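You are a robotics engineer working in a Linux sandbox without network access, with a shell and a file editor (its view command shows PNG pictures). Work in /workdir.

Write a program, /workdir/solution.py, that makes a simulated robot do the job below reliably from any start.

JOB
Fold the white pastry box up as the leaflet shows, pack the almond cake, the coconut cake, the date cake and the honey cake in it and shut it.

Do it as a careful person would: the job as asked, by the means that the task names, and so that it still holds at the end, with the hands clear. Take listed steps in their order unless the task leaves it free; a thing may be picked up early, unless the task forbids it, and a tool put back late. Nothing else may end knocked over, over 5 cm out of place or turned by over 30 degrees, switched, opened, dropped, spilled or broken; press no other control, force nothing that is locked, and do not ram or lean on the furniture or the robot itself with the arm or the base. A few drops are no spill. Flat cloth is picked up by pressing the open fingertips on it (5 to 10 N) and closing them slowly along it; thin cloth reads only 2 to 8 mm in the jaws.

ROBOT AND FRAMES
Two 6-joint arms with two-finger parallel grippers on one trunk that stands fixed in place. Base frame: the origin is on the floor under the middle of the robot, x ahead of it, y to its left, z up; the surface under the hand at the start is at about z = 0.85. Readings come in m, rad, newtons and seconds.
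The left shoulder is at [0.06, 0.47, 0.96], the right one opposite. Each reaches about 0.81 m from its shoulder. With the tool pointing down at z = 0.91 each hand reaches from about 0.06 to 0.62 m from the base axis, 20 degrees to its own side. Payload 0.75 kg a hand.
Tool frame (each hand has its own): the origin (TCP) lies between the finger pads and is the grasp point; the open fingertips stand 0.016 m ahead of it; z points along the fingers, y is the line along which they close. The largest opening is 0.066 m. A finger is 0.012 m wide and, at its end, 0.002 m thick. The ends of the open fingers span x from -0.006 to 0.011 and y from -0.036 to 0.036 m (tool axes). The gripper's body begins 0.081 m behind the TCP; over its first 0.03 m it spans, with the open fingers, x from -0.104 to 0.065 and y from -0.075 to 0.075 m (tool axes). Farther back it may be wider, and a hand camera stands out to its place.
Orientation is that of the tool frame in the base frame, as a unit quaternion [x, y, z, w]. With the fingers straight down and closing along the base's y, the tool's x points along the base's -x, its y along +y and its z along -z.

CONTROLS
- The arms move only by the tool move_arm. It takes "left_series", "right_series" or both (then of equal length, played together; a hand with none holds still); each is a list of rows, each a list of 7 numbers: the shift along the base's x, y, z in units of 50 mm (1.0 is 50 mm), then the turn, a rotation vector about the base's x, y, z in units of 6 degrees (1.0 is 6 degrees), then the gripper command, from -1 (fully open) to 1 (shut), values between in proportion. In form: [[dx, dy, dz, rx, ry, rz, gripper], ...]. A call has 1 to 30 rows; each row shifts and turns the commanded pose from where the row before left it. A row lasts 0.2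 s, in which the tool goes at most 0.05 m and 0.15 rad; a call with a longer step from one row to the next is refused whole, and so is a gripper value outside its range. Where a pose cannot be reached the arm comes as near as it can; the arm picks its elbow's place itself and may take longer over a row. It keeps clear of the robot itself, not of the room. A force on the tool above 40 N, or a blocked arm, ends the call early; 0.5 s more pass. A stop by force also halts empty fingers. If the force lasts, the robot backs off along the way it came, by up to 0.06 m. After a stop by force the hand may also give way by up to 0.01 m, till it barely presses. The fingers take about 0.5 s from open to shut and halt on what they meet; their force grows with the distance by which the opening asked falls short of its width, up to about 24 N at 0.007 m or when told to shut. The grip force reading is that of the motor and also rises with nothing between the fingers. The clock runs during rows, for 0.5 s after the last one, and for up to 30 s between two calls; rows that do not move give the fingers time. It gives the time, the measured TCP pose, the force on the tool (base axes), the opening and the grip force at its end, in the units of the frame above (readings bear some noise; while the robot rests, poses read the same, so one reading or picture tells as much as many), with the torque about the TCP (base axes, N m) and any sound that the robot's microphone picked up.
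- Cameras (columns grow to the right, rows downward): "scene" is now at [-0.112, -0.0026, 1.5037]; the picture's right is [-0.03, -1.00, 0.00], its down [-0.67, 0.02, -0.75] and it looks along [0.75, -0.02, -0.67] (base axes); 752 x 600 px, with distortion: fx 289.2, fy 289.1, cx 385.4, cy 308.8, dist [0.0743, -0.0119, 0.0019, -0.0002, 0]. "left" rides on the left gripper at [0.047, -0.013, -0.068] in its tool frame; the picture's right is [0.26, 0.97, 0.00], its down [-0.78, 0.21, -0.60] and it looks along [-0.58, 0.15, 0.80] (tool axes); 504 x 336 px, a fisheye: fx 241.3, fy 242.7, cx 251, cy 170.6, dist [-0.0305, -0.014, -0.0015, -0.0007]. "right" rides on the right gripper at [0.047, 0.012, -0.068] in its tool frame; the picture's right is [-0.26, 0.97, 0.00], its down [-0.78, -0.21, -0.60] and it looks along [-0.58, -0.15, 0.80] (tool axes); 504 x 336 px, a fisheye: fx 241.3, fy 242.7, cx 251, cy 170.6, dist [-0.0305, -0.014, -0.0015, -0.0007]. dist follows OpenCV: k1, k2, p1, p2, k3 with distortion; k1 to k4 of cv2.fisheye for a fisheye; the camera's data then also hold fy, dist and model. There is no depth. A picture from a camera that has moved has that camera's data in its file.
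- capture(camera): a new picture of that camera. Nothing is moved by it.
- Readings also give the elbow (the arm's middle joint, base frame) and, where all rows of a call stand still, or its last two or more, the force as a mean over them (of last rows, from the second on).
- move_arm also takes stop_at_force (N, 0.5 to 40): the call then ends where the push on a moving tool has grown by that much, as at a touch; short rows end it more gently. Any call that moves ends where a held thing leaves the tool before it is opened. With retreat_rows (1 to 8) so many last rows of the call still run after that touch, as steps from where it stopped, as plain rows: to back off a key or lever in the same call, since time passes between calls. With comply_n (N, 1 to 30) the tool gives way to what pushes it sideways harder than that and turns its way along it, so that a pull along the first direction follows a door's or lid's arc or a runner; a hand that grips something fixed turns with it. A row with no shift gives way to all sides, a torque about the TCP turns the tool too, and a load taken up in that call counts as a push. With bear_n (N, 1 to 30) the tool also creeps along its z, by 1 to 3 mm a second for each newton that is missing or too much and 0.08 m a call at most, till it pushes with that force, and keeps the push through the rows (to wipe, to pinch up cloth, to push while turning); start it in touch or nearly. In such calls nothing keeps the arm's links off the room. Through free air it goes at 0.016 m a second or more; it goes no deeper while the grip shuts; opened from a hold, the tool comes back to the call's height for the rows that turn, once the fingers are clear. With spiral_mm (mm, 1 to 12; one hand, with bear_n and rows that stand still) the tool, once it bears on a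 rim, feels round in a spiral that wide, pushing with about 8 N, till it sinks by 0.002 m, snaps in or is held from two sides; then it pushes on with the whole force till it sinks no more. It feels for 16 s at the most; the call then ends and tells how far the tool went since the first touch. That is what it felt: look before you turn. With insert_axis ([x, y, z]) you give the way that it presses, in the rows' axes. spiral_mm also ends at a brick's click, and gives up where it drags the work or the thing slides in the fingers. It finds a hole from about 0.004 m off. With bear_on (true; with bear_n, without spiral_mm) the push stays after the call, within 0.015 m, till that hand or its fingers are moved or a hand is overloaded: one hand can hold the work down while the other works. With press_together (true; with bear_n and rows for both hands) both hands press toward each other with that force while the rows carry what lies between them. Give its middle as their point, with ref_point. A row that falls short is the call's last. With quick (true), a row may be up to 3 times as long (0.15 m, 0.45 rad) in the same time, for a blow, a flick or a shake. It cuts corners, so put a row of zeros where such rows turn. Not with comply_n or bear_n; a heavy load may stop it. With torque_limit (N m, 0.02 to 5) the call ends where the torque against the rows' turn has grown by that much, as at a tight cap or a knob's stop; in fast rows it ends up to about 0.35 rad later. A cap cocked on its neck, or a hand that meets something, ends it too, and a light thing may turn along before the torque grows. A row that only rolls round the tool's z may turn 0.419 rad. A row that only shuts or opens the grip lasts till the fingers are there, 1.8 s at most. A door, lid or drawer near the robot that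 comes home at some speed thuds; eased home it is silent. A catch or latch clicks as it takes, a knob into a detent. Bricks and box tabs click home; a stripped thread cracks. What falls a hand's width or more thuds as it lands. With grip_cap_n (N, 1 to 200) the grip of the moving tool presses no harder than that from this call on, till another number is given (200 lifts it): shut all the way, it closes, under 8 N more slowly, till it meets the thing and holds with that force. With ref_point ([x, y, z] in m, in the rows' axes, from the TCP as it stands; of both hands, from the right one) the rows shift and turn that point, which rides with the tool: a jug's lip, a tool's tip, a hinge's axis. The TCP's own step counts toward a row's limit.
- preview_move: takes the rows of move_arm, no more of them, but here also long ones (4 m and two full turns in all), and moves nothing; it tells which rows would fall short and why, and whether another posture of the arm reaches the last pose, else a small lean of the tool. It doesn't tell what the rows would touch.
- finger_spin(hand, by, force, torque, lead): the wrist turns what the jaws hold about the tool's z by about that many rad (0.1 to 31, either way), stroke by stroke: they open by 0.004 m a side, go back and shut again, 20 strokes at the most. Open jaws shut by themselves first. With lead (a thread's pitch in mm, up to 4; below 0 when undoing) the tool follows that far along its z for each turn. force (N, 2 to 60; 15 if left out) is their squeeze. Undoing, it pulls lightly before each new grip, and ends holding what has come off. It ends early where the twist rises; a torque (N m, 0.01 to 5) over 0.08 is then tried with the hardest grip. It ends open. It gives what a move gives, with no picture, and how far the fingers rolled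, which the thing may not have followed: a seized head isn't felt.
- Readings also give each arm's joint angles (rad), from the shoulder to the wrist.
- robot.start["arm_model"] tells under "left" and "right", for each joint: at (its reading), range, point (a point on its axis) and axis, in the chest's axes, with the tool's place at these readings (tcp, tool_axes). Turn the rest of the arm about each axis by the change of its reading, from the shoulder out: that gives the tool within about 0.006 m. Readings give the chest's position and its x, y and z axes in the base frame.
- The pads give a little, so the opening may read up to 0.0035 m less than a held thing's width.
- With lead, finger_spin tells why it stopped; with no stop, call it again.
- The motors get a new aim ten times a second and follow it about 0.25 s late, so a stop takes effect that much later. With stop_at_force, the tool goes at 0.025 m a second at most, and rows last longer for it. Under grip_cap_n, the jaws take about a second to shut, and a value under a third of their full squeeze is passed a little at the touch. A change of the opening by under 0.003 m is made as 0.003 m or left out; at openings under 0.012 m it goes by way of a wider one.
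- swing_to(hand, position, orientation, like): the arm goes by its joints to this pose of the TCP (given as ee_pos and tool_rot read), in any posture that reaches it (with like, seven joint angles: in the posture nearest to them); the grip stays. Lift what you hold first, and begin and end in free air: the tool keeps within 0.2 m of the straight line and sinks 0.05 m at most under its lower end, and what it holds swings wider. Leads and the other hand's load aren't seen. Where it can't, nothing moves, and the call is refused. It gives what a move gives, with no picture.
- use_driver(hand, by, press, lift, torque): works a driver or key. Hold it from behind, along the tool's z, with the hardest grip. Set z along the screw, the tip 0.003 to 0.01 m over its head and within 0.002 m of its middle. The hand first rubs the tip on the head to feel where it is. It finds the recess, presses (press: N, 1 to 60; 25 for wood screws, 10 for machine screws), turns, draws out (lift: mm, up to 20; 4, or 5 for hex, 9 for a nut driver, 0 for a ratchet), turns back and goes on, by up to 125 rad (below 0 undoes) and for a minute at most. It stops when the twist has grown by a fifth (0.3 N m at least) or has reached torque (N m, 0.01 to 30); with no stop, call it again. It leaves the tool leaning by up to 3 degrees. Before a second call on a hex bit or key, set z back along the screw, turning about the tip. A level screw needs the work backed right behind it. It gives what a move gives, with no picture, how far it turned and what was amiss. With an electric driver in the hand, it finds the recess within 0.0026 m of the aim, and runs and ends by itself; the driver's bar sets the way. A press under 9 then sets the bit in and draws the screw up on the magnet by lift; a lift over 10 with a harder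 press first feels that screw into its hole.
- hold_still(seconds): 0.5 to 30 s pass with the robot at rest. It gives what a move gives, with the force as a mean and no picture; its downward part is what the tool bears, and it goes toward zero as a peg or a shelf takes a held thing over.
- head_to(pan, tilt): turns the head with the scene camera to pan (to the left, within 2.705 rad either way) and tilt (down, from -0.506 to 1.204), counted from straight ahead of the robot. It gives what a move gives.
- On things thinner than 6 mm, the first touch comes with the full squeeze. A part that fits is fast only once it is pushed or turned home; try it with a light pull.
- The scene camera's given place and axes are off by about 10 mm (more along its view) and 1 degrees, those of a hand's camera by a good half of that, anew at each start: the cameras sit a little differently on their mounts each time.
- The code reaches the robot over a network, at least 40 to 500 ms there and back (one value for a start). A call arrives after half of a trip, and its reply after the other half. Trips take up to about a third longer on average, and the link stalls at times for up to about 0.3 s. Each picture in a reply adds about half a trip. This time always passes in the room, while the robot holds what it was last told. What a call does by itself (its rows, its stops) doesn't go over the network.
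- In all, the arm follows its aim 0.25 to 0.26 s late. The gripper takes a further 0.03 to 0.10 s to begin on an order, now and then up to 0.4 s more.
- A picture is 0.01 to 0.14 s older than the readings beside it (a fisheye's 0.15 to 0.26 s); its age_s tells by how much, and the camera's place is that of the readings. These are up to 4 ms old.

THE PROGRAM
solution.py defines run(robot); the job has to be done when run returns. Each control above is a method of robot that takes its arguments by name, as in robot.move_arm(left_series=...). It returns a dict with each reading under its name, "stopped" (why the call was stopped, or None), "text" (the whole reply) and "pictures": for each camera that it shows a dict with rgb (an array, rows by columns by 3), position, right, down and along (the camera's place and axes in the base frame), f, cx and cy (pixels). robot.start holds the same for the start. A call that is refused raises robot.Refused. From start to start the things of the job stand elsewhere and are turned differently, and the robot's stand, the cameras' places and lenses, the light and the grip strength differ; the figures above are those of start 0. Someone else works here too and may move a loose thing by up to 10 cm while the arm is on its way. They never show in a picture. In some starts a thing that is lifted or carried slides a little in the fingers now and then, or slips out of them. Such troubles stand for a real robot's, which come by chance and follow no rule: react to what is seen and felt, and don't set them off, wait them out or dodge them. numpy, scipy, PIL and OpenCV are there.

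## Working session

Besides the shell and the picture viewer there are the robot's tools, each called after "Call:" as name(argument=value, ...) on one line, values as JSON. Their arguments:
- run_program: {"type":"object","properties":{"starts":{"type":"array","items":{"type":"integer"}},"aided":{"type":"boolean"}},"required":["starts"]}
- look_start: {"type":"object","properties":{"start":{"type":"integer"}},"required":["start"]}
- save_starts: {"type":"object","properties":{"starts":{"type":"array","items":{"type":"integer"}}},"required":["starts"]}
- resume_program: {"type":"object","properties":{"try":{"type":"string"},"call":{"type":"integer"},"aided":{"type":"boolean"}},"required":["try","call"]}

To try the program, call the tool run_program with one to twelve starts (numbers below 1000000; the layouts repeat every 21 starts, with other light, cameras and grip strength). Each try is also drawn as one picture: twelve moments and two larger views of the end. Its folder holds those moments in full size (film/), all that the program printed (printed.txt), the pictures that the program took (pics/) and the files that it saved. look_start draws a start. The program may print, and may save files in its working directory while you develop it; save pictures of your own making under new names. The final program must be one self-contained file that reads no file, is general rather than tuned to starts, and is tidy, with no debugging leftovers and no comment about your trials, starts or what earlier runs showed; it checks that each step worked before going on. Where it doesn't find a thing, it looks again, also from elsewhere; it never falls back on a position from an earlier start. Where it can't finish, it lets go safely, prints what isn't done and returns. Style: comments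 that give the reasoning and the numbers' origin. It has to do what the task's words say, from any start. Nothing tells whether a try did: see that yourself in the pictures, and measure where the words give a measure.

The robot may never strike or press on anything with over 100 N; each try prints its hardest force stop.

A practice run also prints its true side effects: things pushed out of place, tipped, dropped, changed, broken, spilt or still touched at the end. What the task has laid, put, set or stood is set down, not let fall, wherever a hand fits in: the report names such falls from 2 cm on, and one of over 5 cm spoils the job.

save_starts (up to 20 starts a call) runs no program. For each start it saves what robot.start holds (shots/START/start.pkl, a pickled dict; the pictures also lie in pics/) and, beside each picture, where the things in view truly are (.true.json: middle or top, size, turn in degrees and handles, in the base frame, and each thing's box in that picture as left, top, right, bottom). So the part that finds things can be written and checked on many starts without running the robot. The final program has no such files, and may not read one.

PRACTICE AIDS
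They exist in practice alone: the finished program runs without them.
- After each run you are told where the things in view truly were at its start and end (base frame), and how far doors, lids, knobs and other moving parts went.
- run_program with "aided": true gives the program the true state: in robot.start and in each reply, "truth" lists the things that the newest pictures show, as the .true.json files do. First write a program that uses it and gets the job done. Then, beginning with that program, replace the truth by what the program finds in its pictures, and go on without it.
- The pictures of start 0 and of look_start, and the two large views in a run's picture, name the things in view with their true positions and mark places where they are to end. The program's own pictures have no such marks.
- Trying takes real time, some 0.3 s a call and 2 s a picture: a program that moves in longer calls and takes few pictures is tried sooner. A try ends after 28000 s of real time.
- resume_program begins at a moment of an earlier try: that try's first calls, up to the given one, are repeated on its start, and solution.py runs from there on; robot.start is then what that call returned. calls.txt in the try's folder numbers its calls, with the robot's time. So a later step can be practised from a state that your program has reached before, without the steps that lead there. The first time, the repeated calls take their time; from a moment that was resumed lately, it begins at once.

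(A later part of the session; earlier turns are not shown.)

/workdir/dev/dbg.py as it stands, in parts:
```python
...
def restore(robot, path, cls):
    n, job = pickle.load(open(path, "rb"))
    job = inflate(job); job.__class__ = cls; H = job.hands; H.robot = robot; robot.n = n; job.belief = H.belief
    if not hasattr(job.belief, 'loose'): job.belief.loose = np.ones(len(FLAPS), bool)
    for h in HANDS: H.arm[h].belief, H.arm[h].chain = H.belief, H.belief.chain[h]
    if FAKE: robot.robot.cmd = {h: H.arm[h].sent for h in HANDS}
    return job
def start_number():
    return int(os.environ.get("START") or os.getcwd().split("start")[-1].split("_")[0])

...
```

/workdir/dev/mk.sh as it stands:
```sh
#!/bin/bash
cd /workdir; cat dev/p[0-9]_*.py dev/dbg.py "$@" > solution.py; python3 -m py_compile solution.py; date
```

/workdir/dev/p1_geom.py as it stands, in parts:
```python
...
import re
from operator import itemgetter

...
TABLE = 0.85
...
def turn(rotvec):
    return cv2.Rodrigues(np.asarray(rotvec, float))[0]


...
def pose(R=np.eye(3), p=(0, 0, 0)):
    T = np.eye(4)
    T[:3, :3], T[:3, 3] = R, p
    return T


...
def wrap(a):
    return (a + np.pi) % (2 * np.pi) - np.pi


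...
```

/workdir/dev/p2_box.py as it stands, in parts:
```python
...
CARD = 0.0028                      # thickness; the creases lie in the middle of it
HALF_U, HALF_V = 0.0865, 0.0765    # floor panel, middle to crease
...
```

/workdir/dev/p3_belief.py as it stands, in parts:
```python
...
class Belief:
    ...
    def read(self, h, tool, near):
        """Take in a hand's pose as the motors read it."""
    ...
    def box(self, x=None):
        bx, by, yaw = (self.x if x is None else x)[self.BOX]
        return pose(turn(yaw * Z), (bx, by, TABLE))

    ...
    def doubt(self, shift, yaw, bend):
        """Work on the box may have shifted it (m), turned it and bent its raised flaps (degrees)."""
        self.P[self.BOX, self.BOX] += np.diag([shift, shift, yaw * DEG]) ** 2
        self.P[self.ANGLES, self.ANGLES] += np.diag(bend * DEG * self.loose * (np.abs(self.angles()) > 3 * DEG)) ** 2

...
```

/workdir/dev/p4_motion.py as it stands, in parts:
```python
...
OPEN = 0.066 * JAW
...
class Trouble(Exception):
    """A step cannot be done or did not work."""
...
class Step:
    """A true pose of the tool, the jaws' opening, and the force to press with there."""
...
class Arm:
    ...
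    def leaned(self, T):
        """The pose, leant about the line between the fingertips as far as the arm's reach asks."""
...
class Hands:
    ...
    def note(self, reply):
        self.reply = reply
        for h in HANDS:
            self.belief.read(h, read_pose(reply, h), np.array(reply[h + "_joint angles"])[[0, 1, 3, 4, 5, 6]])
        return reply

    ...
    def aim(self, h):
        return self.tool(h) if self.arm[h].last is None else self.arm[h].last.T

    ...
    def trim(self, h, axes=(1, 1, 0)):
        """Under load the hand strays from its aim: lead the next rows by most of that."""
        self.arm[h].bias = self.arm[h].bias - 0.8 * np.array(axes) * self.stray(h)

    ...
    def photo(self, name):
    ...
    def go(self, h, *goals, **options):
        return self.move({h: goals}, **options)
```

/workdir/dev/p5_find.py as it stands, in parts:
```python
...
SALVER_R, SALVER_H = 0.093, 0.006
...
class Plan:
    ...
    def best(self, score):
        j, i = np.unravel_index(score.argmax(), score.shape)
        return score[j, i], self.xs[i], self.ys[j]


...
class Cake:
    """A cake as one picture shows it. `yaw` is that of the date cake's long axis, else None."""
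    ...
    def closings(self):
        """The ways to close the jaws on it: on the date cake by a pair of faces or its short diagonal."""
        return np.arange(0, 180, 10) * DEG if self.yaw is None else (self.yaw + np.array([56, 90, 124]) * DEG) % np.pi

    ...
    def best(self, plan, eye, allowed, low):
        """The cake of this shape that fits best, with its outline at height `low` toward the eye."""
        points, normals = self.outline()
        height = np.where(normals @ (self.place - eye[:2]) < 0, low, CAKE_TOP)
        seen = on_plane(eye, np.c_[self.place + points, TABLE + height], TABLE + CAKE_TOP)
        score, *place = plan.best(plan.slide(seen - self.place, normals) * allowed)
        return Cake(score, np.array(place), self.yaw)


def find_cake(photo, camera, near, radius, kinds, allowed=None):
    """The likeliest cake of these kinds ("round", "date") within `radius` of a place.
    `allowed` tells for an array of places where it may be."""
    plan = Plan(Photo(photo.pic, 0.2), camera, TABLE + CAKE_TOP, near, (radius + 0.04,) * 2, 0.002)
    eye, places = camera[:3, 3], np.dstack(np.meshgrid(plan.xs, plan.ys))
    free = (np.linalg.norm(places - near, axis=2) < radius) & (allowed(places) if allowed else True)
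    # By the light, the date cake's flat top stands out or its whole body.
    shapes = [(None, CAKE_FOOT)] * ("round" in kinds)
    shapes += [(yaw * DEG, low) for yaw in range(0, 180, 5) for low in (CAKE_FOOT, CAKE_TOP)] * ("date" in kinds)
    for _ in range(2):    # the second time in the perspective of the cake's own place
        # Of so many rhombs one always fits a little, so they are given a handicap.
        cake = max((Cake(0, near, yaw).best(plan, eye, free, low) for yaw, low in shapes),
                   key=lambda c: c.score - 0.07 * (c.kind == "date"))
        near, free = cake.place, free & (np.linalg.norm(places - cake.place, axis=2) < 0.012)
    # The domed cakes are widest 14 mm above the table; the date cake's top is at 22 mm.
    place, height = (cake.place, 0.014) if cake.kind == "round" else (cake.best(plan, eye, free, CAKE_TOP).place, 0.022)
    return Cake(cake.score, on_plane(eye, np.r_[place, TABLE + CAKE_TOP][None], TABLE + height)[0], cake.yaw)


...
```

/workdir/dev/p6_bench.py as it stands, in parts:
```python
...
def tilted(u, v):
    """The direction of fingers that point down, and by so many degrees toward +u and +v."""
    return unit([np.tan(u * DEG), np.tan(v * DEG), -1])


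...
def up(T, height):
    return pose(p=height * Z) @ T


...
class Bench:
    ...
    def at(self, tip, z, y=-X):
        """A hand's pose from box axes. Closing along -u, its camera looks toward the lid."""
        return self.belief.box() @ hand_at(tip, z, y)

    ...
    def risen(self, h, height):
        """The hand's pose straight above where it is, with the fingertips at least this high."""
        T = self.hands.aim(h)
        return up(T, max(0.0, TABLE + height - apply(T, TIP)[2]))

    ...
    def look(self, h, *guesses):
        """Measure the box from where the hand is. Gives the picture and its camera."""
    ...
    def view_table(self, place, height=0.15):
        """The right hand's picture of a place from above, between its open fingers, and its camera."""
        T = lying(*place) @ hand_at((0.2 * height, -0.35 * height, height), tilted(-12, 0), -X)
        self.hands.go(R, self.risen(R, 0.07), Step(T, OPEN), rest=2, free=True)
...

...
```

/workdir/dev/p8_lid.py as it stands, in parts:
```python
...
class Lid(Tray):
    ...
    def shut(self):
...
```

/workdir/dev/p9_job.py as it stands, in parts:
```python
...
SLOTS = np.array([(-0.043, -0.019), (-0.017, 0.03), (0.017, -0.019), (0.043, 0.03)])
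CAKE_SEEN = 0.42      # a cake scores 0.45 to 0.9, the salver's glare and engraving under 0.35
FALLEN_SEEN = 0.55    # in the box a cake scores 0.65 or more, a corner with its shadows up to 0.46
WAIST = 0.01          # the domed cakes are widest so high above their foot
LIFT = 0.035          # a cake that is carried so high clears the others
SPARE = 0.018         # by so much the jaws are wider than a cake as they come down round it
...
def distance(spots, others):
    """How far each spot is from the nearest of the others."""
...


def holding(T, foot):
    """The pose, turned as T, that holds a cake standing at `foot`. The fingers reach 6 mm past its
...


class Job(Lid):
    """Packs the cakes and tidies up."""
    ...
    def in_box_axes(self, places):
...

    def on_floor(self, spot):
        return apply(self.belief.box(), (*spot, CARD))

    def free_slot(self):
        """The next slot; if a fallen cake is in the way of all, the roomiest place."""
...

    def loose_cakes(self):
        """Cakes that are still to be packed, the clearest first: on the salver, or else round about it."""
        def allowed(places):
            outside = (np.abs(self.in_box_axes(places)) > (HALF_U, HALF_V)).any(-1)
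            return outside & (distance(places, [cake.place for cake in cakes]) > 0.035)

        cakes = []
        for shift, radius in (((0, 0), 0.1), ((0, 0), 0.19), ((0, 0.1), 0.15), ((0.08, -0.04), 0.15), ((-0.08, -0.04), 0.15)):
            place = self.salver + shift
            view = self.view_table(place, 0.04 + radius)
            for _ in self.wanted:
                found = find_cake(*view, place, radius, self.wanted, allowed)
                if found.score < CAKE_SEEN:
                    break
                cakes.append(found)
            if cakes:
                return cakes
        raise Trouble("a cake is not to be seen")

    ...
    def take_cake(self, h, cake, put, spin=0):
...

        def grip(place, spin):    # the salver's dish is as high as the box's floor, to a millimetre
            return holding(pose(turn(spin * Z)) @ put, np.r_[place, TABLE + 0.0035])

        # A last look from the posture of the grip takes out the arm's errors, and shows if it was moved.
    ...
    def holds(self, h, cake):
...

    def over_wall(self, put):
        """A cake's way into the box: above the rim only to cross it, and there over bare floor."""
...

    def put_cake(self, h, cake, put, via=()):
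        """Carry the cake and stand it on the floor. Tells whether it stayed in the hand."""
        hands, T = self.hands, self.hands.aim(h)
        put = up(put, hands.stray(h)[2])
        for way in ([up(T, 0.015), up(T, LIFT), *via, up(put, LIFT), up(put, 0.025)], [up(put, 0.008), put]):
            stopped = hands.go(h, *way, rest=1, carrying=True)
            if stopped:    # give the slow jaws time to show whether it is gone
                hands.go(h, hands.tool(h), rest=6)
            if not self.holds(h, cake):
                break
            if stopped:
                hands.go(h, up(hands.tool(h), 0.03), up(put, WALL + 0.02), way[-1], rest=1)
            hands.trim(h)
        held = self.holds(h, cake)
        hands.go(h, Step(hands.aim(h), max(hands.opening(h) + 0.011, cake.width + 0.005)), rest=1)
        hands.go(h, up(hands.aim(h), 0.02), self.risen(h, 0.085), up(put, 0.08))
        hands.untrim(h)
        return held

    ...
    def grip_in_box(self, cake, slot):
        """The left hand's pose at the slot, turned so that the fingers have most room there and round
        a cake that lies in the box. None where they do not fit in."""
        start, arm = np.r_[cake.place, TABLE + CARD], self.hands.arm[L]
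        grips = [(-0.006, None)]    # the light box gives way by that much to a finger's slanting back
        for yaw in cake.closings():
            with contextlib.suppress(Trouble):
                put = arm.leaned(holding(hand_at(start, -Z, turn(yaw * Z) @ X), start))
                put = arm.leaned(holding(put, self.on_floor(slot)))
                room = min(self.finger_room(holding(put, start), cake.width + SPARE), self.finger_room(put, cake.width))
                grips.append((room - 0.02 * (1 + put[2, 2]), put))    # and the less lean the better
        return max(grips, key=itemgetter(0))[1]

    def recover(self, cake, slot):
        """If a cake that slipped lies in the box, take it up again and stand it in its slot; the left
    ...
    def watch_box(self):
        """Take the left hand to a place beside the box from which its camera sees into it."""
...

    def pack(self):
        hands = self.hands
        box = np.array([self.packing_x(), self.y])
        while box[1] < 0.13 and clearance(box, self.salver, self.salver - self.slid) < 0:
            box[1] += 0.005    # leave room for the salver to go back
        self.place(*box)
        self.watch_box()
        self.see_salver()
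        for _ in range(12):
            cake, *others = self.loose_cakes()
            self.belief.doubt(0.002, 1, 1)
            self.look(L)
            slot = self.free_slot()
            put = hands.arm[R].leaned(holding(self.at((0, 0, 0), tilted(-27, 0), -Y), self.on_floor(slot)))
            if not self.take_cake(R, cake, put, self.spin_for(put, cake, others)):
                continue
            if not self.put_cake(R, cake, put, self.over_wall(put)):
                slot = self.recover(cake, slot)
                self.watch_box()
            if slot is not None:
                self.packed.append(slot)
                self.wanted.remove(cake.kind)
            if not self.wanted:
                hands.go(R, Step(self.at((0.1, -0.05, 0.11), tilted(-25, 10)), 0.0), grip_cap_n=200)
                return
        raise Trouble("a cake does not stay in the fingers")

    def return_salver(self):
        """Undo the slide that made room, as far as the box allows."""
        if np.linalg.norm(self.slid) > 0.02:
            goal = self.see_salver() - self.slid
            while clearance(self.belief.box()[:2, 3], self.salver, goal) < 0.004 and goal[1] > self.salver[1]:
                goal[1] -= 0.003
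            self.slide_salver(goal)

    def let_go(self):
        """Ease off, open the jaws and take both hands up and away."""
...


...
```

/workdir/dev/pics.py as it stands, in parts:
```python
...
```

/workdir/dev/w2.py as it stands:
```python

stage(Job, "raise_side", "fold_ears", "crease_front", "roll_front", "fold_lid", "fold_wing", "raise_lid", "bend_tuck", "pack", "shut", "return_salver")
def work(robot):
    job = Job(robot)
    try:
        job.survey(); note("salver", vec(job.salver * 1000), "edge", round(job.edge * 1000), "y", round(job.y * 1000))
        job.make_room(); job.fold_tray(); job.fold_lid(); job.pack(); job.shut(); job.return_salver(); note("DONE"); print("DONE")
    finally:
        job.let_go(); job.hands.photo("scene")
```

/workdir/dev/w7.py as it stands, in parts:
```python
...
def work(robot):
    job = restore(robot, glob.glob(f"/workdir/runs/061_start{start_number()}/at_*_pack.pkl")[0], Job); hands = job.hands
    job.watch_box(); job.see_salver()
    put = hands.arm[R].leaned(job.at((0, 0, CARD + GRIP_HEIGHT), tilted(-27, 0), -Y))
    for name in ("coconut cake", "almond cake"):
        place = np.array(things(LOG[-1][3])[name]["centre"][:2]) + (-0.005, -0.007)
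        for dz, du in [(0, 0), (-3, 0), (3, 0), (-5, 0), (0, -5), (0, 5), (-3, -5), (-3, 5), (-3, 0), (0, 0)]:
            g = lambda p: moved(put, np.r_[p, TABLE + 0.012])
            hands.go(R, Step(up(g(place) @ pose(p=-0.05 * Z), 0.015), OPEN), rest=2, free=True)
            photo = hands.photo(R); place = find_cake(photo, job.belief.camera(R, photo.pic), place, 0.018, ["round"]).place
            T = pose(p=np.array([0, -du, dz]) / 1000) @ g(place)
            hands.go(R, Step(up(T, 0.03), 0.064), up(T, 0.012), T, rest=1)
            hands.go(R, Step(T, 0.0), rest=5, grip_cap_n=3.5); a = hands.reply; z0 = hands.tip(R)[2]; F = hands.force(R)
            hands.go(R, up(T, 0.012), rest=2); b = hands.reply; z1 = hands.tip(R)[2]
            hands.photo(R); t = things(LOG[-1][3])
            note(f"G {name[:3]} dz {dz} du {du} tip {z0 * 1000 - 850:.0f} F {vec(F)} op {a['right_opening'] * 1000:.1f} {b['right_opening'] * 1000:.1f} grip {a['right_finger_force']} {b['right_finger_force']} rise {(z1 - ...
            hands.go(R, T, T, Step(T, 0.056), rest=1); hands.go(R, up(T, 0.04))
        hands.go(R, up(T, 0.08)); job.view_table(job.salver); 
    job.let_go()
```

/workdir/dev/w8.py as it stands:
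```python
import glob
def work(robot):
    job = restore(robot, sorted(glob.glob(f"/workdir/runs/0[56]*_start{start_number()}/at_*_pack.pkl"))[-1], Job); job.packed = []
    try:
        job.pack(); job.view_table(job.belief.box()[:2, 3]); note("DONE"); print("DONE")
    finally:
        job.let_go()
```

```bash
cd /workdir && cat dev/dry.sh; dev/mk.sh dev/w2.py; dev/dry.sh 13 18 0 5 2>&1 | tail -n 22; dev/mk.sh dev/w8.py
```

```text
#!/bin/bash
# dry.sh layout...
for k in "$@"; do echo "-- $k"; START=$k python3 /workdir/dev/fake.py $k 2>&1 | grep -v '^ *[~^]*$' | grep -v "^  File.*\(fake\|in move\|in go\|in joints\|in run\|play\|in line\|in leaned\|wrapped\)" | grep -v "^    " | cut -c1-250 | tail -${N:-16}; done
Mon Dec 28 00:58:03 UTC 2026
DONE
end: call 263 time 488
-- 0
call 37 fold_ear:1345: row 14/17 hands 14 mm L bar R bar
call 38 fold_ear:1348: row 3/5 hands 19 mm L bar R bar
call 39 fold_ear:1345: row 16/19 hands 15 mm L bar R bar
call 40 fold_ear:1348: row 3/5 hands 14 mm L bar R bar
call 150 fold_wing:1609: row 4/4 hands 19 mm L bar R bar
call 160 raise_lid:1639: row 10/10 hands 19 mm L bar R bar
call 167 bend_tuck:1678: row 10/10 hands 19 mm L motor R bar
DONE
end: call 243 time 460
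-- 5
call 37 fold_ear:1345: row 14/17 hands 14 mm L bar R bar
call 38 fold_ear:1348: row 3/5 hands 19 mm L bar R bar
call 39 fold_ear:1345: row 16/19 hands 15 mm L bar R bar
call 40 fold_ear:1348: row 3/5 hands 14 mm L bar R bar
call 150 fold_wing:1609: row 4/4 hands 19 mm L bar R bar
call 160 raise_lid:1639: row 10/10 hands 19 mm L bar R bar
call 167 bend_tuck:1678: row 10/10 hands 19 mm L motor R bar
DONE
end: call 243 time 461
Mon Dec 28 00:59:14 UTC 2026
```

Call:
resume_program(try="061_start81", call=167, aided=true)

```text
start 81: the program ran to its end; ended at 465 s after 61 calls; force stops 0; side effects: none; picture: runs/068_start81/film.png
truly, at the start (base frame, m): white pastry box middle [0.369, 0.182, 0.851], turned -122.0 degrees; almond cake middle [0.434, -0.144, 0.864], turned 76.0 degrees; white pastry box inside top [0.37, 0.182, 0.853], turned -122.0 degrees; coconut cake middle [0.391, -0.072, 0.864], turned -14.0 degrees; date cake middle [0.362, -0.187, 0.863], turned -14.0 degrees; honey cake middle [0.319, -0.115, 0.863], turned 76.0 degrees; white pastry box right side middle [0.31, 0.09, 0.851], turned to 0.0 degrees (shut 90.0, open 0.0); white pastry box front wall middle [0.285, 0.236, 0.851], turned to -0.0 degrees (shut 90.0, open 0.0); white pastry box right front ear middle [0.225, 0.145, 0.851], turned to -0.0 degrees (shut 90.0, open 0.0); cake salver middle [0.376, -0.13, 0.853], turned 31.0 degrees; white pastry box wall top middle [0.263, 0.25, 0.851], turned to -0.0 degrees (shut 90.0, open 0.0); white pastry box right back ear middle [0.394, 0.038, 0.851], turned to 0.0 degrees (shut 90.0, open 0.0); white pastry box back wall middle [0.453, 0.129, 0.851], turned to -0.0 degrees (shut 90.0, open 0.0);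 white pastry box inner wall middle [0.242, 0.263, 0.851], turned to -0.0 degrees (shut 90.0, open 0.0); white pastry box left side middle [0.428, 0.275, 0.851], turned to 0.0 degrees (shut 90.0, open 0.0); white pastry box left front ear middle [0.342, 0.329, 0.851], turned to -0.0 degrees (shut 90.0, open 0.0)
truly, at the end (base frame, m): white pastry box middle [0.332, 0.104, 0.851], turned -89.0 degrees; almond cake middle [0.358, 0.056, 0.863], turned 78.0 degrees; white pastry box inside top [0.334, 0.104, 0.853], turned -89.0 degrees; coconut cake middle [0.309, 0.086, 0.863], turned -7.0 degrees; date cake middle [0.312, 0.142, 0.862], turned -55.0 degrees; honey cake middle [0.362, 0.12, 0.862], turned 81.0 degrees; white pastry box wall top middle [0.259, 0.102, 0.897], turned to 90.3 degrees (shut 90.0, open 0.0); white pastry box front wall middle [0.256, 0.102, 0.874], turned to 89.4 degrees (shut 90.0, open 0.0); white pastry box right side middle [0.334, 0.017, 0.874], turned to 90.5 degrees (shut 90.0, open 0.0); white pastry box left side middle [0.331, 0.19, 0.874], turned to 89.7 degrees (shut 90.0, open 0.0); white pastry box right back ear middle [0.409, 0.044, 0.874], turned to 85.3 degrees (shut 90.0, open 0.0); white pastry box right lid wing middle [0.483, 0.026, 0.943], turned to 98.0 degrees (shut 90.0, open 0.0); white pastry box left back ear middle [0.405, 0.166, 0.874], turned to 89.9 degrees (shut 90.0, open 0.0); white pastry box back wall middle [0.429, 0.105, 0.863], turned to 29.8 degrees (shut 90.0, open 0.0); white pastry box lid middle [0.493, 0.106, 0.93], turned to 21.4 degrees (shut 90.0, open 0.0); white pastry box left lid wing middle [0.48, 0.188, 0.943], turned to 91.1 degrees (shut 90.0, open 0.0)
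truly, parts that move: white pastry box right side turns from 90 (shut) to 0 (open) degrees: 0 at the start, 0 to 90.6 on the way, 90.5 at the end; white pastry box front wall turns from 90 (shut) to 0 (open) degrees: -0 at the start, -0 to 89.4 on the way, 89.4 at the end; white pastry box right front ear turns from 90 (shut) to 0 (open) degrees: -0 at the start, -0 to -0 on the way, -0 at the end; white pastry box wall top turns from 90 (shut) to 0 (open) degrees: -0 at the start, -0 to 90.4 on the way, 90.3 at the end; white pastry box right back ear turns from 90 (shut) to 0 (open) degrees: 0 at the start, 0 to 89.5 on the way, 85.3 at the end; white pastry box back wall turns from 90 (shut) to 0 (open) degrees: -0 at the start, -0 to 29.8 on the way, 29.8 at the end; white pastry box inner wall turns from 90 (shut) to 0 (open) degrees: -0 at the start, -0 to 88.8 on the way, 88.8 at the end; white pastry box left side turns from 90 (shut) to 0 (open) degrees: 0 at the start, 0 to 89.8 on the way, 89.7 at the end
DONE
```

```bash
cd /workdir && sed -n 9,80p runs/068_start81/out.txt | cut -c1-140
```

```text
  salver 0.62 cake err -11,-5
[177 367s] view_table:1089 R 297,-18,140 off -2,0,0 F -3,5,1 op 68.2 |   
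  (178) cake 0.84 165 date err -6,-3 yaw -12.0
  (178) cake 0.71  hone err -4,-2
  (178) cake 0.47  almo err -5,-5
  (178) cake 0.44 15 date err 24,-23 yaw -12.0
  (179) see left 0.60 0.1s err -2,-5,-1 to 86/90 in 93/89 lw 96/91
[180 375s] take_cake:1889 R 345,38,72 off 1,0,2 F 1,-5,0 op 68.2 |   
  (181) cake 0.87 170 date err -5,-5 yaw -12.0
[182 377s] take_cake:1894 R 325,18,9 off -1,-4,1 F -1,1,2 op 53.9 |   
[183 380s] take_cake:1896 R 325,17,7 off 0,-5,-1 F 0,0,2 op 27.1 | dat=357,-227,863  
[184 385s] put_cake:1918 R -46,-25,36 off -1,-6,4 F 10,-4,-1 op 28.2 | dat=306,142,893  
[185 386s] put_cake:1918 R -48,-22,8 off -2,-3,1 F 3,-1,1 op 28.2 | dat=308,144,866  
[186 387s] put_cake:1927 R -45,-20,6 off 1,-1,-1 F 3,-3,2 op 41.5 | dat=308,144,862  
[187 388s] put_cake:1928 R -43,-11,82 off 2,8,-5 F -1,1,-2 op 41.5 | dat=312,143,862  
[188 392s] view_table:1089 R 299,-20,137 off 1,-1,-3 F -4,4,0 op 68.2 |   
  (189) cake 0.69  hone err -4,-2
  (189) cake 0.39  almo err -3,-5
  (190) see left 0.62 0.1s err -3,-5,-1 to 86/90 in 93/89 lw 96/91
[191 397s] take_cake:1889 R 277,-17,71 off -1,3,0 F -2,2,1 op 68.2 |   
  (192) cake 0.57  hone err -5,0
[193 399s] take_cake:1894 R 251,-25,9 off 1,-3,1 F 0,1,2 op 65.3 |   
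[194 403s] take_cake:1896 R 250,-28,7 off 0,-6,-1 F 0,-1,2 op 39.5 | alm=436,-179,864 cak=378,-166,853 coc=390,-108,864 hon=306,-154,865  
[195 406s] put_cake:1918 R -20,26,34 off -1,-4,2 F 4,-2,1 op 39.3 | alm=435,-179,864 hon=356,119,893 li=22  
[196 408s] put_cake:1918 R -21,32,11 off -1,2,4 F 10,-7,0 op 39.3 | hon=362,120,870  
[197 409s] put_cake:1927 R -21,32,11 off -2,2,5 F 3,-2,1 op 50.7 | hon=362,120,862  
[198 410s] put_cake:1928 R -19,30,81 off 0,0,-6 F -12,7,0 op 50.7 |   
[199 414s] view_table:1089 R 296,-20,140 off -2,-1,0 F -4,4,1 op 68.2 |   
  (200) cake 0.40  almo err -3,-4
[201 416s] view_table:1089 R 315,-51,230 off -1,-1,0 F 0,1,-2 op 68.2 |   
  (202) cake 0.59  coco err -8,-1
  (202) cake 0.44  almo err -4,-4
  (203) see left 0.61 0.1s err -3,-6,-1 to 86/90 lw 96/91
[204 421s] take_cake:1889 R 232,51,72 off 3,0,1 F -3,3,1 op 68.2 |   
  (205) cake 0.60  coco err -5,-4
[206 423s] take_cake:1894 R 206,51,10 off -2,-3,2 F 0,0,2 op 65.3 |   
[207 426s] take_cake:1896 R 206,51,8 off -2,-4,-1 F 0,0,2 op 39.1 | coc=384,-107,864  
[208 430s] put_cake:1918 R 15,-22,33 off 0,-3,1 F 2,-1,1 op 39.5 | coc=309,84,890  
[209 431s] put_cake:1918 R 12,-22,8 off -2,-3,2 F 0,0,2 op 39.5 | coc=309,86,866  
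[210 432s] put_cake:1927 R 13,-21,8 off -1,-2,1 F 1,-1,2 op 50.9 | box=331,104,-90 coc=309,86,863 dat=311,143,862 hon=361,120,862  
[211 434s] put_cake:1928 R 14,-20,81 off 0,-1,-6 F -1,0,-4 op 50.9 |   
[212 438s] view_table:1089 R 298,-19,142 off 0,0,2 F -4,4,0 op 68.2 |   
  (213) cake 0.38  almo err -4,-4
[214 440s] view_table:1089 R 318,-53,232 off 2,-2,2 F 0,1,-2 op 68.2 |   
  (215) cake 0.46  almo err -4,-4
  (216) see left 0.61 0.1s err -2,-6,0 to 86/90 lw 96/91
[217 444s] take_cake:1889 R 303,103,74 off 0,2,3 F -1,1,2 op 68.2 |   
  (218) cake 0.66  almo err -4,-2
[219 446s] take_cake:1894 R 273,102,9 off -4,0,1 F 2,0,8 op 64.9 | alm=436,-178,864  
[220 450s] take_cake:1896 R 273,102,6 off -4,0,-2 F 1,1,7 op 40.9 | alm=435,-177,864  
[221 454s] put_cake:1918 R 38,29,27 off -2,-1,-3 F 2,-2,0 op 39.7 | alm=360,56,886  
[222 455s] put_cake:1918 R 38,28,6 off -2,-2,1 F 0,1,2 op 39.7 | alm=358,57,865  
[223 456s] put_cake:1927 R 38,27,6 off -2,-3,0 F -2,1,3 op 50.9 | box=332,104,-89 alm=359,57,863 dat=312,142,862 hon=362,120,862 li=21 rbe=8
[224 458s] put_cake:1928 R 41,29,81 off 0,-1,-5 F 0,0,-3 op 50.9 | alm=358,56,863  
[225 461s] pack:2002 R 99,-51,106 off -1,-1,-4 F -7,4,0 op 0.0 |   
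[226 463s] view_table:1089 R 27,-56,154 off -3,-4,2 F 8,-3,-2 op 68.0 |   
DONE
[228 465s] let_go:2017 L -193,-57,200 off -2,1,0 F -2,-2,-2 op 68.0 R 28,-52,195 off -2,1,-6 F -3,1,-2 op 68.0 |   
```

```bash
cd /workdir && ls runs/068_start81/pics | grep right.png | tr '\n' ' '; f=($(ls runs/068_start81/pics | grep right.png | sed 's/.png//')); n=${#f[@]}; python3 dev/pics.py 2 1.3 068_start81:${f[$((n-10))]},${f[$((n-4))]},${f[$((n-3))]},${f[$((n-1))]}
```

```text
211_right.png 213_right.png 217_right.png 225_right.png 229_right.png 237_right.png 239_right.png 243_right.png 251_right.png 253_right.png 257_right.png 266_right.png 
```

View /workdir/v/a.png

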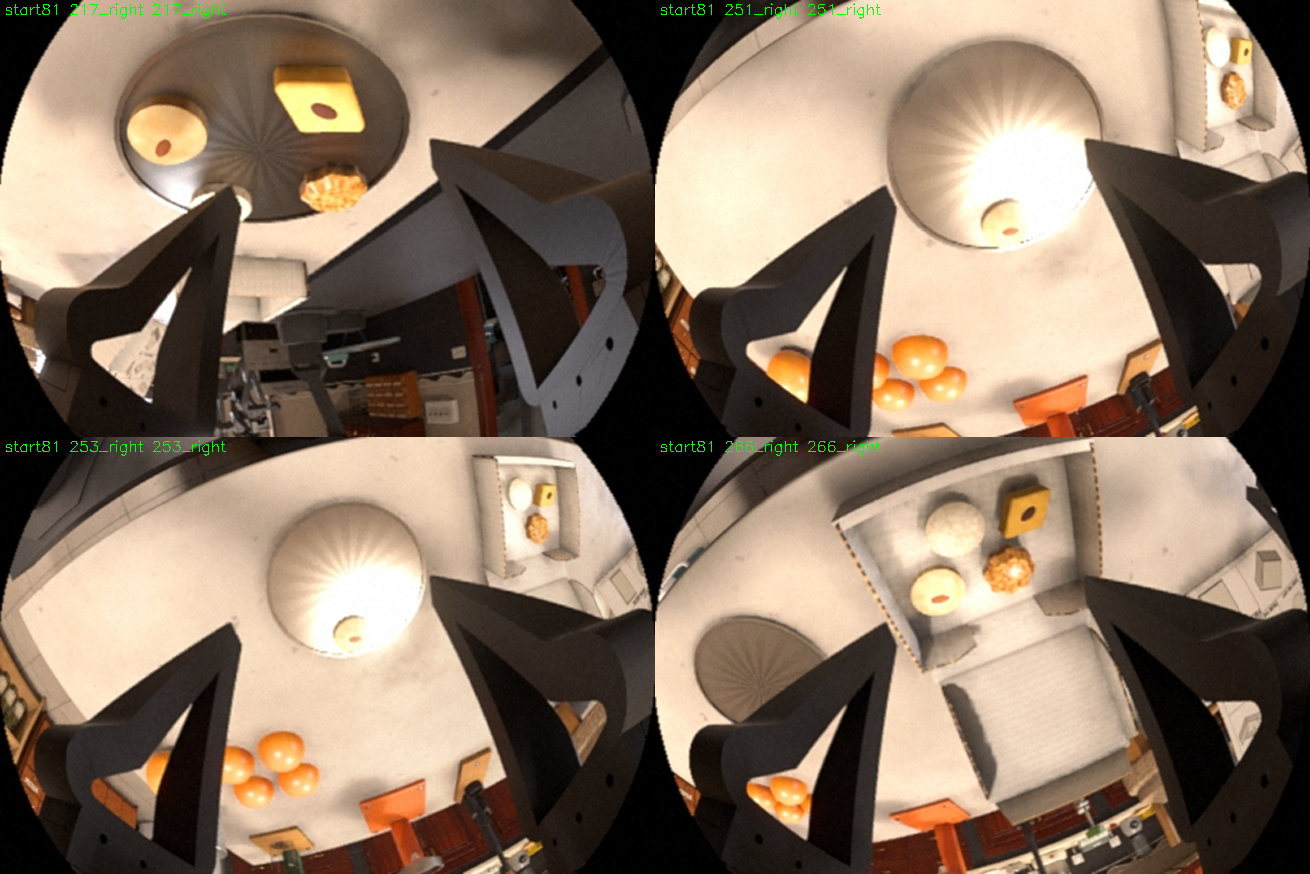

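```bash
cd /workdir && python3 - <<'E'
s=open('dev/p9_job.py').read()
s=s.replace('''        held = self.holds(h, cake)
''','''        held = self.holds(h, cake)
        hands.trim(h, Z)
''')
open('dev/p9_job.py','w').write(s)
E
cat > dev/w6.py <<'E'
# practice only: lets chosen cakes go on the way, to exercise the recovery
import glob
DROPS = {76: {0: (0.125, 0.02, 0.02), 1: (0.05, 0.03, 0.04), 2: (0.165, 0.03, 0.015)}}
_put = Job.put_cake
def put_cake(self, h, cake, put, via=()):
    spot = DROPS[start_number()].pop(len(self.packed), None) if h == R else None
    if spot is None: return _put(self, h, cake, put, via)
    hands, T = self.hands, self.hands.aim(h)
    there = up(holding(put, self.on_floor(spot[:2])), spot[2])
    hands.go(h, up(T, 0.02), up(T, 0.06), up(there, 0.06 - spot[2]), up(there, 0.06 - spot[2]), there)
    hands.go(h, Step(there, OPEN), rest=3)
    hands.go(h, self.risen(h, 0.085), up(put, 0.08))
    return False
Job.put_cake = put_cake
def work(robot):
    job = restore(robot, glob.glob(f"/workdir/runs/061_start{start_number()}/at_*_pack.pkl")[0], Job); job.packed = []
    try:
        job.pack(); job.shut(); job.return_salver(); note("DONE"); print("DONE")
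    finally:
        job.let_go(); job.hands.photo("scene")
E
dev/mk.sh dev/w6.py
```

```text
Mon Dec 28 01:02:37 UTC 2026
```

Call:
resume_program(try="061_start76", call=166, aided=true)

```text
start 76: the program ran to its end; ended at 789 s after 145 calls; force stops 0; side effects: none; picture: runs/069_start76/film.png
truly, at the start (base frame, m): white pastry box middle [0.351, 0.066, 0.851], turned -109.0 degrees; almond cake middle [0.397, -0.317, 0.864], turned 16.0 degrees; white pastry box inside top [0.353, 0.066, 0.853], turned -109.0 degrees; coconut cake middle [0.438, -0.244, 0.864], turned -74.0 degrees; date cake middle [0.324, -0.276, 0.863], turned -74.0 degrees; honey cake middle [0.364, -0.203, 0.863], turned 16.0 degrees; white pastry box right side middle [0.315, -0.037, 0.851], turned to 0.0 degrees (shut 90.0, open 0.0); white pastry box front wall middle [0.257, 0.099, 0.851], turned to -0.0 degrees (shut 90.0, open 0.0); white pastry box right front ear middle [0.219, -0.003, 0.851], turned to -0.0 degrees (shut 90.0, open 0.0); white pastry box wall top middle [0.233, 0.107, 0.851], turned to -0.0 degrees (shut 90.0, open 0.0); white pastry box inner wall middle [0.209, 0.116, 0.851], turned to -0.0 degrees (shut 90.0, open 0.0); white pastry box right back ear middle [0.408, -0.069, 0.851], turned to 0.0 degrees (shut 90.0, open 0.0); white pastry box back wall middle [0.445, 0.034, 0.851], turned to -0.0 degrees (shut 90.0, open 0.0); white pastry box left side middle [0.387, 0.169, 0.851], turned to 0.0 degrees (shut 90.0, open 0.0); white pastry box left front ear middle [0.291, 0.203, 0.851], turned to 0.0 degrees (shut 90.0, open 0.0); cake salver middle [0.381, -0.26, 0.853], turned -29.0 degrees
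truly, at the end (base frame, m): white pastry box middle [0.32, 0.038, 0.851], turned -91.0 degrees; almond cake middle [0.299, 0.083, 0.863], turned 13.0 degrees; white pastry box inside top [0.322, 0.038, 0.853], turned -91.0 degrees; coconut cake middle [0.351, 0.053, 0.863], turned -81.0 degrees; date cake middle [0.338, -0.08, 0.859], turned -94.0 degrees; honey cake middle [0.345, -0.115, 0.871], turned 6.0 degrees; white pastry box right lid wing middle [0.469, -0.043, 0.942], turned to 97.5 degrees (shut 90.0, open 0.0); white pastry box left side middle [0.321, 0.124, 0.874], turned to 89.8 degrees (shut 90.0, open 0.0); cake salver middle [0.384, -0.273, 0.853], turned -33.0 degrees; white pastry box left front ear middle [0.247, 0.096, 0.874], turned to 89.6 degrees (shut 90.0, open 0.0); white pastry box right side middle [0.32, -0.049, 0.874], turned to 90.8 degrees (shut 90.0, open 0.0); white pastry box right back ear middle [0.393, -0.024, 0.874], turned to 91.1 degrees (shut 90.0, open 0.0); white pastry box wall top middle [0.247, 0.038, 0.897], turned to 90.0 degrees (shut 90.0, open 0.0); white pastry box left lid wing middle [0.47, 0.118, 0.942], turned to 89.6 degrees (shut 90.0, open 0.0); white pastry box lid flap middle [0.517, 0.036, 1.001], turned to 65.9 degrees (shut 90.0, open 0.0); white pastry box left back ear middle [0.393, 0.098, 0.874], turned to 92.2 degrees (shut 90.0, open 0.0)
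truly, parts that move: white pastry box right side turns from 90 (shut) to 0 (open) degrees: 0 at the start, 0 to 90.8 on the way, 90.8 at the end; white pastry box front wall turns from 90 (shut) to 0 (open) degrees: -0 at the start, -0 to 89.4 on the way, 89.4 at the end; white pastry box right front ear turns from 90 (shut) to 0 (open) degrees: -0 at the start, -0 to 89.6 on the way, 89.6 at the end; white pastry box wall top turns from 90 (shut) to 0 (open) degrees: -0 at the start, -0 to 90 on the way, 90 at the end; white pastry box inner wall turns from 90 (shut) to 0 (open) degrees: -0 at the start, -0 to 89.1 on the way, 89.1 at the end; white pastry box right back ear turns from 90 (shut) to 0 (open) degrees: 0 at the start, 0 to 91.2 on the way, 91.1 at the end; white pastry box back wall turns from 90 (shut) to 0 (open) degrees: -0 at the start, -0 to 28.7 on the way, 28.7 at the end; white pastry box left side turns from 90 (shut) to 0 (open) degrees: 0 at the start, 0 to 89.8 on the way, 89.8 at the end
TROUBLE a cake does not stay in the fingers
```

```bash
cd /workdir && sed '/view_lid/,$d' runs/069_start76/out.txt | grep -E "cake [0-9]|take_cake:1896|put_cake|STOP|TROUBLE|DONE" | grep -v "put_cake:1929\|put_cake:22.[013-9] .*op 6" | cut -c1-125 | head -70
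```

```text
  (177) cake 0.89 105 date err -6,-5 yaw -74.0
  (177) cake 0.71  almo err -4,-9
  (177) cake 0.73  hone err -8,-6
  (177) cake 0.74  coco err -6,-6
  (180) cake 0.85 110 date err -4,-9 yaw -74.0
[182 445s] take_cake:1896 R 312,2,6 off -2,-3,-2 F 0,0,2 op 32.1 | dat=322,-277,863  
[183 449s] put_cake:2204 R 121,19,28 off -1,-1,1 F 0,0,1 op 32.1 | dat=339,-87,885  
  (188) cake 0.46 115 date err 21,172 yaw -90.0
  (191) cake 0.72  almo err -4,-9
  (191) cake 0.72  hone err -8,-6
  (191) cake 0.70  coco err -4,-6
  (191) cake 0.58 160 coco err -25,24
  (194) cake 0.74  almo err -7,-12
[196 485s] take_cake:1896 R 354,75,7 off -2,-2,-1 F 0,0,2 op 40.8 | alm=392,-317,864  
[197 490s] put_cake:1918 R -48,-25,31 off -2,-6,0 F 2,-1,1 op 40.8 | alm=295,84,889  
[198 492s] put_cake:1918 R -48,-20,9 off -2,-1,2 F -1,0,2 op 40.8 | alm=300,84,866  
[199 493s] put_cake:1928 R -45,-19,4 off 0,0,-2 F -2,0,2 op 52.2 | alm=300,83,863  
  (202) cake 0.72  coco err -6,-6
  (202) cake 0.73  hone err -8,-6
  (202) cake 0.57 160 coco err -17,28
  (205) cake 0.74  coco err -7,-11
[207 515s] take_cake:1896 R 280,114,7 off -2,-3,-1 F 1,0,2 op 38.7 | coc=432,-243,864  
[208 518s] put_cake:2204 R 45,28,48 off -2,-2,1 F -1,0,2 op 39.2 | coc=346,-10,905 li=23  
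  (213) cake 0.78  coco err -4,-3
  (215) cake 0.79  coco err -4,-1
[217 544s] take_cake:1896 L 42,25,6 off 1,0,-2 F -2,-1,1 op 39.2 | coc=344,-8,863  
[218 546s] put_cake:1918 L -19,33,23 off -2,3,-7 F 5,3,1 op 36.7 | coc=352,54,879  
[219 548s] put_cake:1918 L -18,33,6 off -1,3,1 F 1,1,3 op 36.7 | coc=352,52,863  
[220 550s] put_cake:1928 L -17,31,5 off 0,1,0 F -1,0,2 op 51.1 | box=320,38,-91  
  (224) cake 0.71  hone err -8,-6
  (224) cake 0.48 30 hone err 15,29
  (227) cake 0.54  hone err -5,-8
[229 574s] take_cake:1896 R 238,42,7 off -2,-3,-1 F 0,0,2 op 37.1 | hon=359,-202,863  
[230 577s] put_cake:2204 R 159,26,23 off -3,-4,0 F 0,1,1 op 37.1 | hon=344,-124,880  
  (235) cake 0.41  almo err 38,8
  (238) cake 0.45 30 hone err 36,-40
  (238) cake 0.37  hone err -44,-148
  (241) cake 0.38 25 hone err 23,-40
[243 614s] take_cake:1896 R 195,52,8 off -2,-3,-1 F 0,0,2 op 0.0 | cak=380,-259,853 dat=339,-86,859 hon=346,-124,869/t41  
  (248) cake 0.43 25 hone err 36,-45
  (248) cake 0.39  hone err -44,-153
  (251) cake 0.34 100 hone err 21,-37
[253 641s] take_cake:1896 R 187,50,7 off -1,-2,-2 F 1,-1,1 op 0.0 |   
  (258) cake 0.47 25 hone err 36,-59
  (258) cake 0.38  hone err -44,-161
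  (261) cake 0.28 110 hone err 23,-49
  (264) cake 0.48 25 hone err 36,-59
  (264) cake 0.40  hone err -44,-163
  (267) cake 0.29 110 hone err 23,-49
  (270) cake 0.46 30 hone err 36,-55
  (270) cake 0.38  hone err -44,-163
  (273) cake 0.33 125 hone err 25,-55
[275 700s] take_cake:1896 R 197,56,7 off -1,-1,-1 F 0,0,2 op 0.0 |   
  (280) cake 0.48 35 hone err 32,-67
  (280) cake 0.38 15 hone err 50,-230
  (283) cake 0.33 135 hone err 29,-65
[285 727s] take_cake:1896 R 206,58,7 off -2,-3,-1 F 0,0,2 op 0.0 |   
  (290) cake 0.50 35 hone err 34,-67
  (290) cake 0.38  hone err -44,-168
  (293) cake 0.33 135 hone err 29,-65
[295 752s] take_cake:1896 R 209,59,7 off 1,-2,-1 F 1,-1,1 op 0.0 |   
  (300) cake 0.47 35 hone err 30,-69
  (300) cake 0.38 15 hone err 52,-234
  (303) cake 0.33 135 hone err 31,-69
[305 779s] take_cake:1896 R 212,60,8 off 0,-2,-1 F 0,1,2 op 0.0 |   
TROUBLE a cake does not stay in the fingers
```

```bash
cd /workdir && python3 - <<'E'
import glob,re,numpy as np
T={k:[] for k in ('date true','date false','round true','round false')}
for f in glob.glob('runs/0[4-6]*/out.txt'):
    for l in open(f):
        m=re.match(r"\s+\((\d+)\) cake ([\d.]+) (\d*) (\w+) err (-?\d+),(-?\d+)",l)
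        if not m: continue
        s=float(m[2]); date=m[3]!=''; e=np.hypot(int(m[5])+5,int(m[6])+5)
        ok=e<14 and (m[4]=='date')==date
        T[('date' if date else 'round')+(' true' if ok else ' false')].append((s,f[5:16],m[1]))
for k,v in T.items():
    a=np.array([x[0] for x in v]); print(k,len(a),np.percentile(a,[0,2,5,10,25,50,90,100]).round(2)); v.sort(); print('   ',v[:7] if 'true' in k else v[-9:])
E
```

```text
date true 77 [0.54 0.67 0.78 0.79 0.82 0.85 0.89 0.9 ]
    [(0.54, '053_start87', '215'), (0.63, '045_start34', '180'), (0.71, '045_start40', '212'), (0.77, '049_start16', '199'), (0.78, '045_start30', '243'), (0.78, '050_start66', '252'), (0.78, '064_start81', '188')]
date false 40 [0.28 0.29 0.33 0.33 0.42 0.48 0.86 0.9 ]
    [(0.8, '045_start26', '201'), (0.82, '045_start32', '193'), (0.83, '045_start22', '172'), (0.85, '050_start67', '221'), (0.86, '049_start54', '168'), (0.87, '045_start27', '191'), (0.89, '045_start32', '190'), (0.9, '053_start74', '179'), (0.9, '053_start74', '182')]
round true 292 [0.37 0.41 0.45 0.49 0.59 0.7  0.8  0.92]
    [(0.37, '061_start81', '221'), (0.38, '066_start81', '238'), (0.38, '068_start81', '213'), (0.39, '053_start87', '196'), (0.39, '068_start81', '189'), (0.4, '068_start81', '200'), (0.41, '049_start61', '260')]
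round false 74 [0.28 0.3  0.31 0.33 0.38 0.56 0.75 0.9 ]
    [(0.75, '050_start67', '210'), (0.75, '053_start70', '200'), (0.76, '048_start41', '211'), (0.78, '045_start22', '183'), (0.79, '050_start67', '207'), (0.81, '050_start64', '171'), (0.82, '050_start68', '231'), (0.89, '050_start75', '176'), (0.9, '045_start25', '186')]
```

```bash
cd /workdir && python3 - <<'E'
s=open('dev/p5_find.py').read()
old=s[s.index("        # Of so many rhombs one always"):s.index("        near, free = cake.place, free &")]
s=s.replace(old,'''        cake = max((Cake(0, near, yaw).best(plan, eye, free, low) for yaw, low in shapes), key=attrgetter("score"))
''')
s=s.replace('''        return Cake(score, np.array(place), self.yaw)
''','''        # Of so many rhombs one always fits a little, so they are given a handicap.
        return Cake(score - 0.12 * (self.kind == "date"), np.array(place), self.yaw)
''')
open('dev/p5_find.py','w').write(s)
s=open('dev/p1_geom.py').read()
s=s.replace("from operator import itemgetter","from operator import attrgetter, itemgetter")
open('dev/p1_geom.py','w').write(s)
s=open('dev/p9_job.py').read()
s=s.replace("a corner with its shadows up to 0.46","a corner with its shadows up to 0.42")
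s=s.replace("the salver's glare and engraving under 0.35","the salver's glare and engraving under 0.4")
s=s.replace('''    def on_floor(self, spot):
''','''    def off_box(self, places):
        """How far places lie outside the box."""
        return (np.abs(self.in_box_axes(places)) - (HALF_U, HALF_V)).max(-1)

    def foot(self, place):
        """Where a cake at this place stands: the salver's dish is as high as the box's floor."""
        raised = self.off_box(place) < 0 or np.linalg.norm(place - self.salver) < SALVER_R
        return np.r_[place, TABLE + CARD * raised]

    def on_floor(self, spot):
''')
a=s.index("    def loose_cakes(self):"); b=s.index("        def grip(place, spin):")
s=s[:a]+'''    def loose_cakes(self, misses):
        """Cakes that are still to be packed, the clearest first: on the salver, or else round about it.
        After each miss the search begins with another view, in case a glare was taken for a cake."""
        def allowed(places):
            return (self.off_box(places) > 0) & (distance(places, [cake.place for cake in cakes]) > 0.035)

        cakes = []
        for k in range(len(VIEWS)):
            *shift, radius = VIEWS[(misses + k) % len(VIEWS)]
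            place = self.salver + shift
            view = self.view_table(place, 0.04 + radius)
            for _ in self.wanted:
                found = find_cake(*view, place, radius, self.wanted, allowed)
                if found.score < CAKE_SEEN:
                    break
                cakes.append(found)
            if cakes:
                return cakes
        raise Trouble("a cake is not to be seen")

    def spin_for(self, put, cake, others):
        """The least turn of the hand from `put` that suits the cake and keeps the fingers off the other
        cakes and the box."""
        def merit(spin):
            fingers = cake.place + np.outer((1, -1), turn(spin * Z)[:2] @ put[:3, 1]) * (cake.width + SPARE) / 2
            room = min(0, *distance(fingers, [other.place for other in others]) - 0.036, *self.off_box(fingers) - 0.02)
            return room - 0.003 * abs(spin)

        return max(wrap(2 * (cake.closings() - np.arctan2(put[1, 1], put[0, 1]))) / 2, key=merit)

    def take_cake(self, h, cake, put, spin=0):
        """Grip a cake with the hand leaning as in `put`, so that it will stand level there."""
        hands = self.hands

'''+s[b:]
s=s.replace('''        def grip(place, spin):    # the salver's dish is as high as the box's floor, to a millimetre
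            return holding(pose(turn(spin * Z)) @ put, np.r_[place, TABLE + 0.0035])
''','''        def grip(place, spin):
            return holding(pose(turn(spin * Z)) @ put, self.foot(place))
''')
s=s.replace("start, arm = np.r_[cake.place, TABLE + CARD], self.hands.arm[L]","start, arm = self.foot(cake.place), self.hands.arm[L]")
s=s.replace('''WAIST = 0.01 ''','''VIEWS = [(0, 0, 0.1), (0, 0, 0.19), (0, 0.12, 0.15), (0.08, -0.04, 0.15), (-0.08, -0.04, 0.15)]    # x, y from the salver; radius
WAIST = 0.01 ''')
a=s.index("        for _ in range(12):\n            cake, *others"); b=s.index("    def return_salver(self):")
s=s[:a]+'''        misses = 0
        while self.wanted:
            cake, *others = self.loose_cakes(misses)
            self.belief.doubt(0.002, 1, 1)
            self.look(L)
            slot = self.free_slot()
            put = hands.arm[R].leaned(holding(self.at((0, 0, 0), tilted(-27, 0), -Y), self.on_floor(slot)))
            if not self.take_cake(R, cake, put, self.spin_for(put, cake, others)):
                slot = None
            elif not self.put_cake(R, cake, put, self.over_wall(put)):
                slot = self.recover(cake, slot)
                self.watch_box()
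            misses = misses + 1 if slot is None else 0
            if misses > 6:
                raise Trouble("a cake does not stay in the fingers")
            if slot is not None:
                self.packed.append(slot)
                self.wanted.remove(cake.kind)
        hands.go(R, Step(self.at((0.1, -0.05, 0.11), tilted(-25, 10)), 0.0), grip_cap_n=200)

'''+s[b:]
open('dev/p9_job.py','w').write(s)
s=open('dev/w6.py').read()
s=s.replace("2: (0.165, 0.03, 0.015)}","3: (0.2, 0.03, 0.025)}")
open('dev/w6.py','w').write(s)
E
dev/mk.sh dev/w6.py
```

```text
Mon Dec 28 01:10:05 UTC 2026
```

Call:
resume_program(try="061_start76", call=166, aided=true)

```text
start 76: the program ran to its end; ended at 704 s after 111 calls; force stops 0; side effects: none; picture: runs/070_start76/film.png
truly, at the start (base frame, m): white pastry box middle [0.351, 0.066, 0.851], turned -109.0 degrees; almond cake middle [0.397, -0.317, 0.864], turned 16.0 degrees; white pastry box inside top [0.353, 0.066, 0.853], turned -109.0 degrees; coconut cake middle [0.438, -0.244, 0.864], turned -74.0 degrees; date cake middle [0.324, -0.276, 0.863], turned -74.0 degrees; honey cake middle [0.364, -0.203, 0.863], turned 16.0 degrees; white pastry box right side middle [0.315, -0.037, 0.851], turned to 0.0 degrees (shut 90.0, open 0.0); white pastry box front wall middle [0.257, 0.099, 0.851], turned to -0.0 degrees (shut 90.0, open 0.0); white pastry box right front ear middle [0.219, -0.003, 0.851], turned to -0.0 degrees (shut 90.0, open 0.0); white pastry box wall top middle [0.233, 0.107, 0.851], turned to -0.0 degrees (shut 90.0, open 0.0); white pastry box inner wall middle [0.209, 0.116, 0.851], turned to -0.0 degrees (shut 90.0, open 0.0); white pastry box right back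 ear middle [0.408, -0.069, 0.851], turned to 0.0 degrees (shut 90.0, open 0.0); white pastry box back wall middle [0.445, 0.034, 0.851], turned to -0.0 degrees (shut 90.0, open 0.0); white pastry box left side middle [0.387, 0.169, 0.851], turned to 0.0 degrees (shut 90.0, open 0.0); white pastry box left front ear middle [0.291, 0.203, 0.851], turned to 0.0 degrees (shut 90.0, open 0.0); cake salver middle [0.381, -0.26, 0.853], turned -29.0 degrees
truly, at the end (base frame, m): white pastry box inside top [0.323, 0.044, 0.853], turned -93.0 degrees; white pastry box wall top middle [0.248, 0.048, 0.897], turned to 89.8 degrees (shut 90.0, open 0.0); white pastry box lid flap middle [0.256, 0.047, 0.879], turned to 87.0 degrees (shut 90.0, open 0.0); white pastry box front wall middle [0.244, 0.048, 0.874], turned to 89.3 degrees (shut 90.0, open 0.0); white pastry box inner wall middle [0.252, 0.048, 0.874], turned to 89.3 degrees (shut 90.0, open 0.0); white pastry box lid middle [0.328, 0.044, 0.897], turned to 92.5 degrees (shut 90.0, open 0.0); white pastry box left side middle [0.325, 0.131, 0.874], turned to 89.5 degrees (shut 90.0, open 0.0); white pastry box right lid wing middle [0.321, -0.036, 0.88], turned to 97.5 degrees (shut 90.0, open 0.0); white pastry box right side middle [0.317, -0.042, 0.874], turned to 90.8 degrees (shut 90.0, open 0.0); white pastry box back wall middle [0.399, 0.04, 0.874], turned to 87.3 degrees (shut 90.0, open 0.0); cake salver middle [0.381, -0.26, 0.853], turned -29.0 degrees; orange half middle [0.595, -0.425, 0.868], turned 83.0 degrees; orange half middle [0.68, -0.425, 0.868], turned 88.0 degrees
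truly, parts that move: white pastry box right side turns from 90 (shut) to 0 (open) degrees: 0 at the start, 0 to 90.8 on the way, 90.8 at the end; white pastry box front wall turns from 90 (shut) to 0 (open) degrees: -0 at the start, -0 to 89.4 on the way, 89.3 at the end; white pastry box right front ear turns from 90 (shut) to 0 (open) degrees: -0 at the start, -0 to 89.6 on the way, 89.6 at the end; white pastry box wall top turns from 90 (shut) to 0 (open) degrees: -0 at the start, -0 to 90 on the way, 89.8 at the end; white pastry box inner wall turns from 90 (shut) to 0 (open) degrees: -0 at the start, -0 to 89.3 on the way, 89.3 at the end; white pastry box right back ear turns from 90 (shut) to 0 (open) degrees: 0 at the start, 0 to 91.2 on the way, 90.6 at the end; white pastry box back wall turns from 90 (shut) to 0 (open) degrees: -0 at the start, -0 to 90.6 on the way, 87.3 at the end; white pastry box left side turns from 90 (shut) to 0 (open) degrees: 0 at the start, 0 to 89.6 on the way, 89.5 at the end
DONE
```

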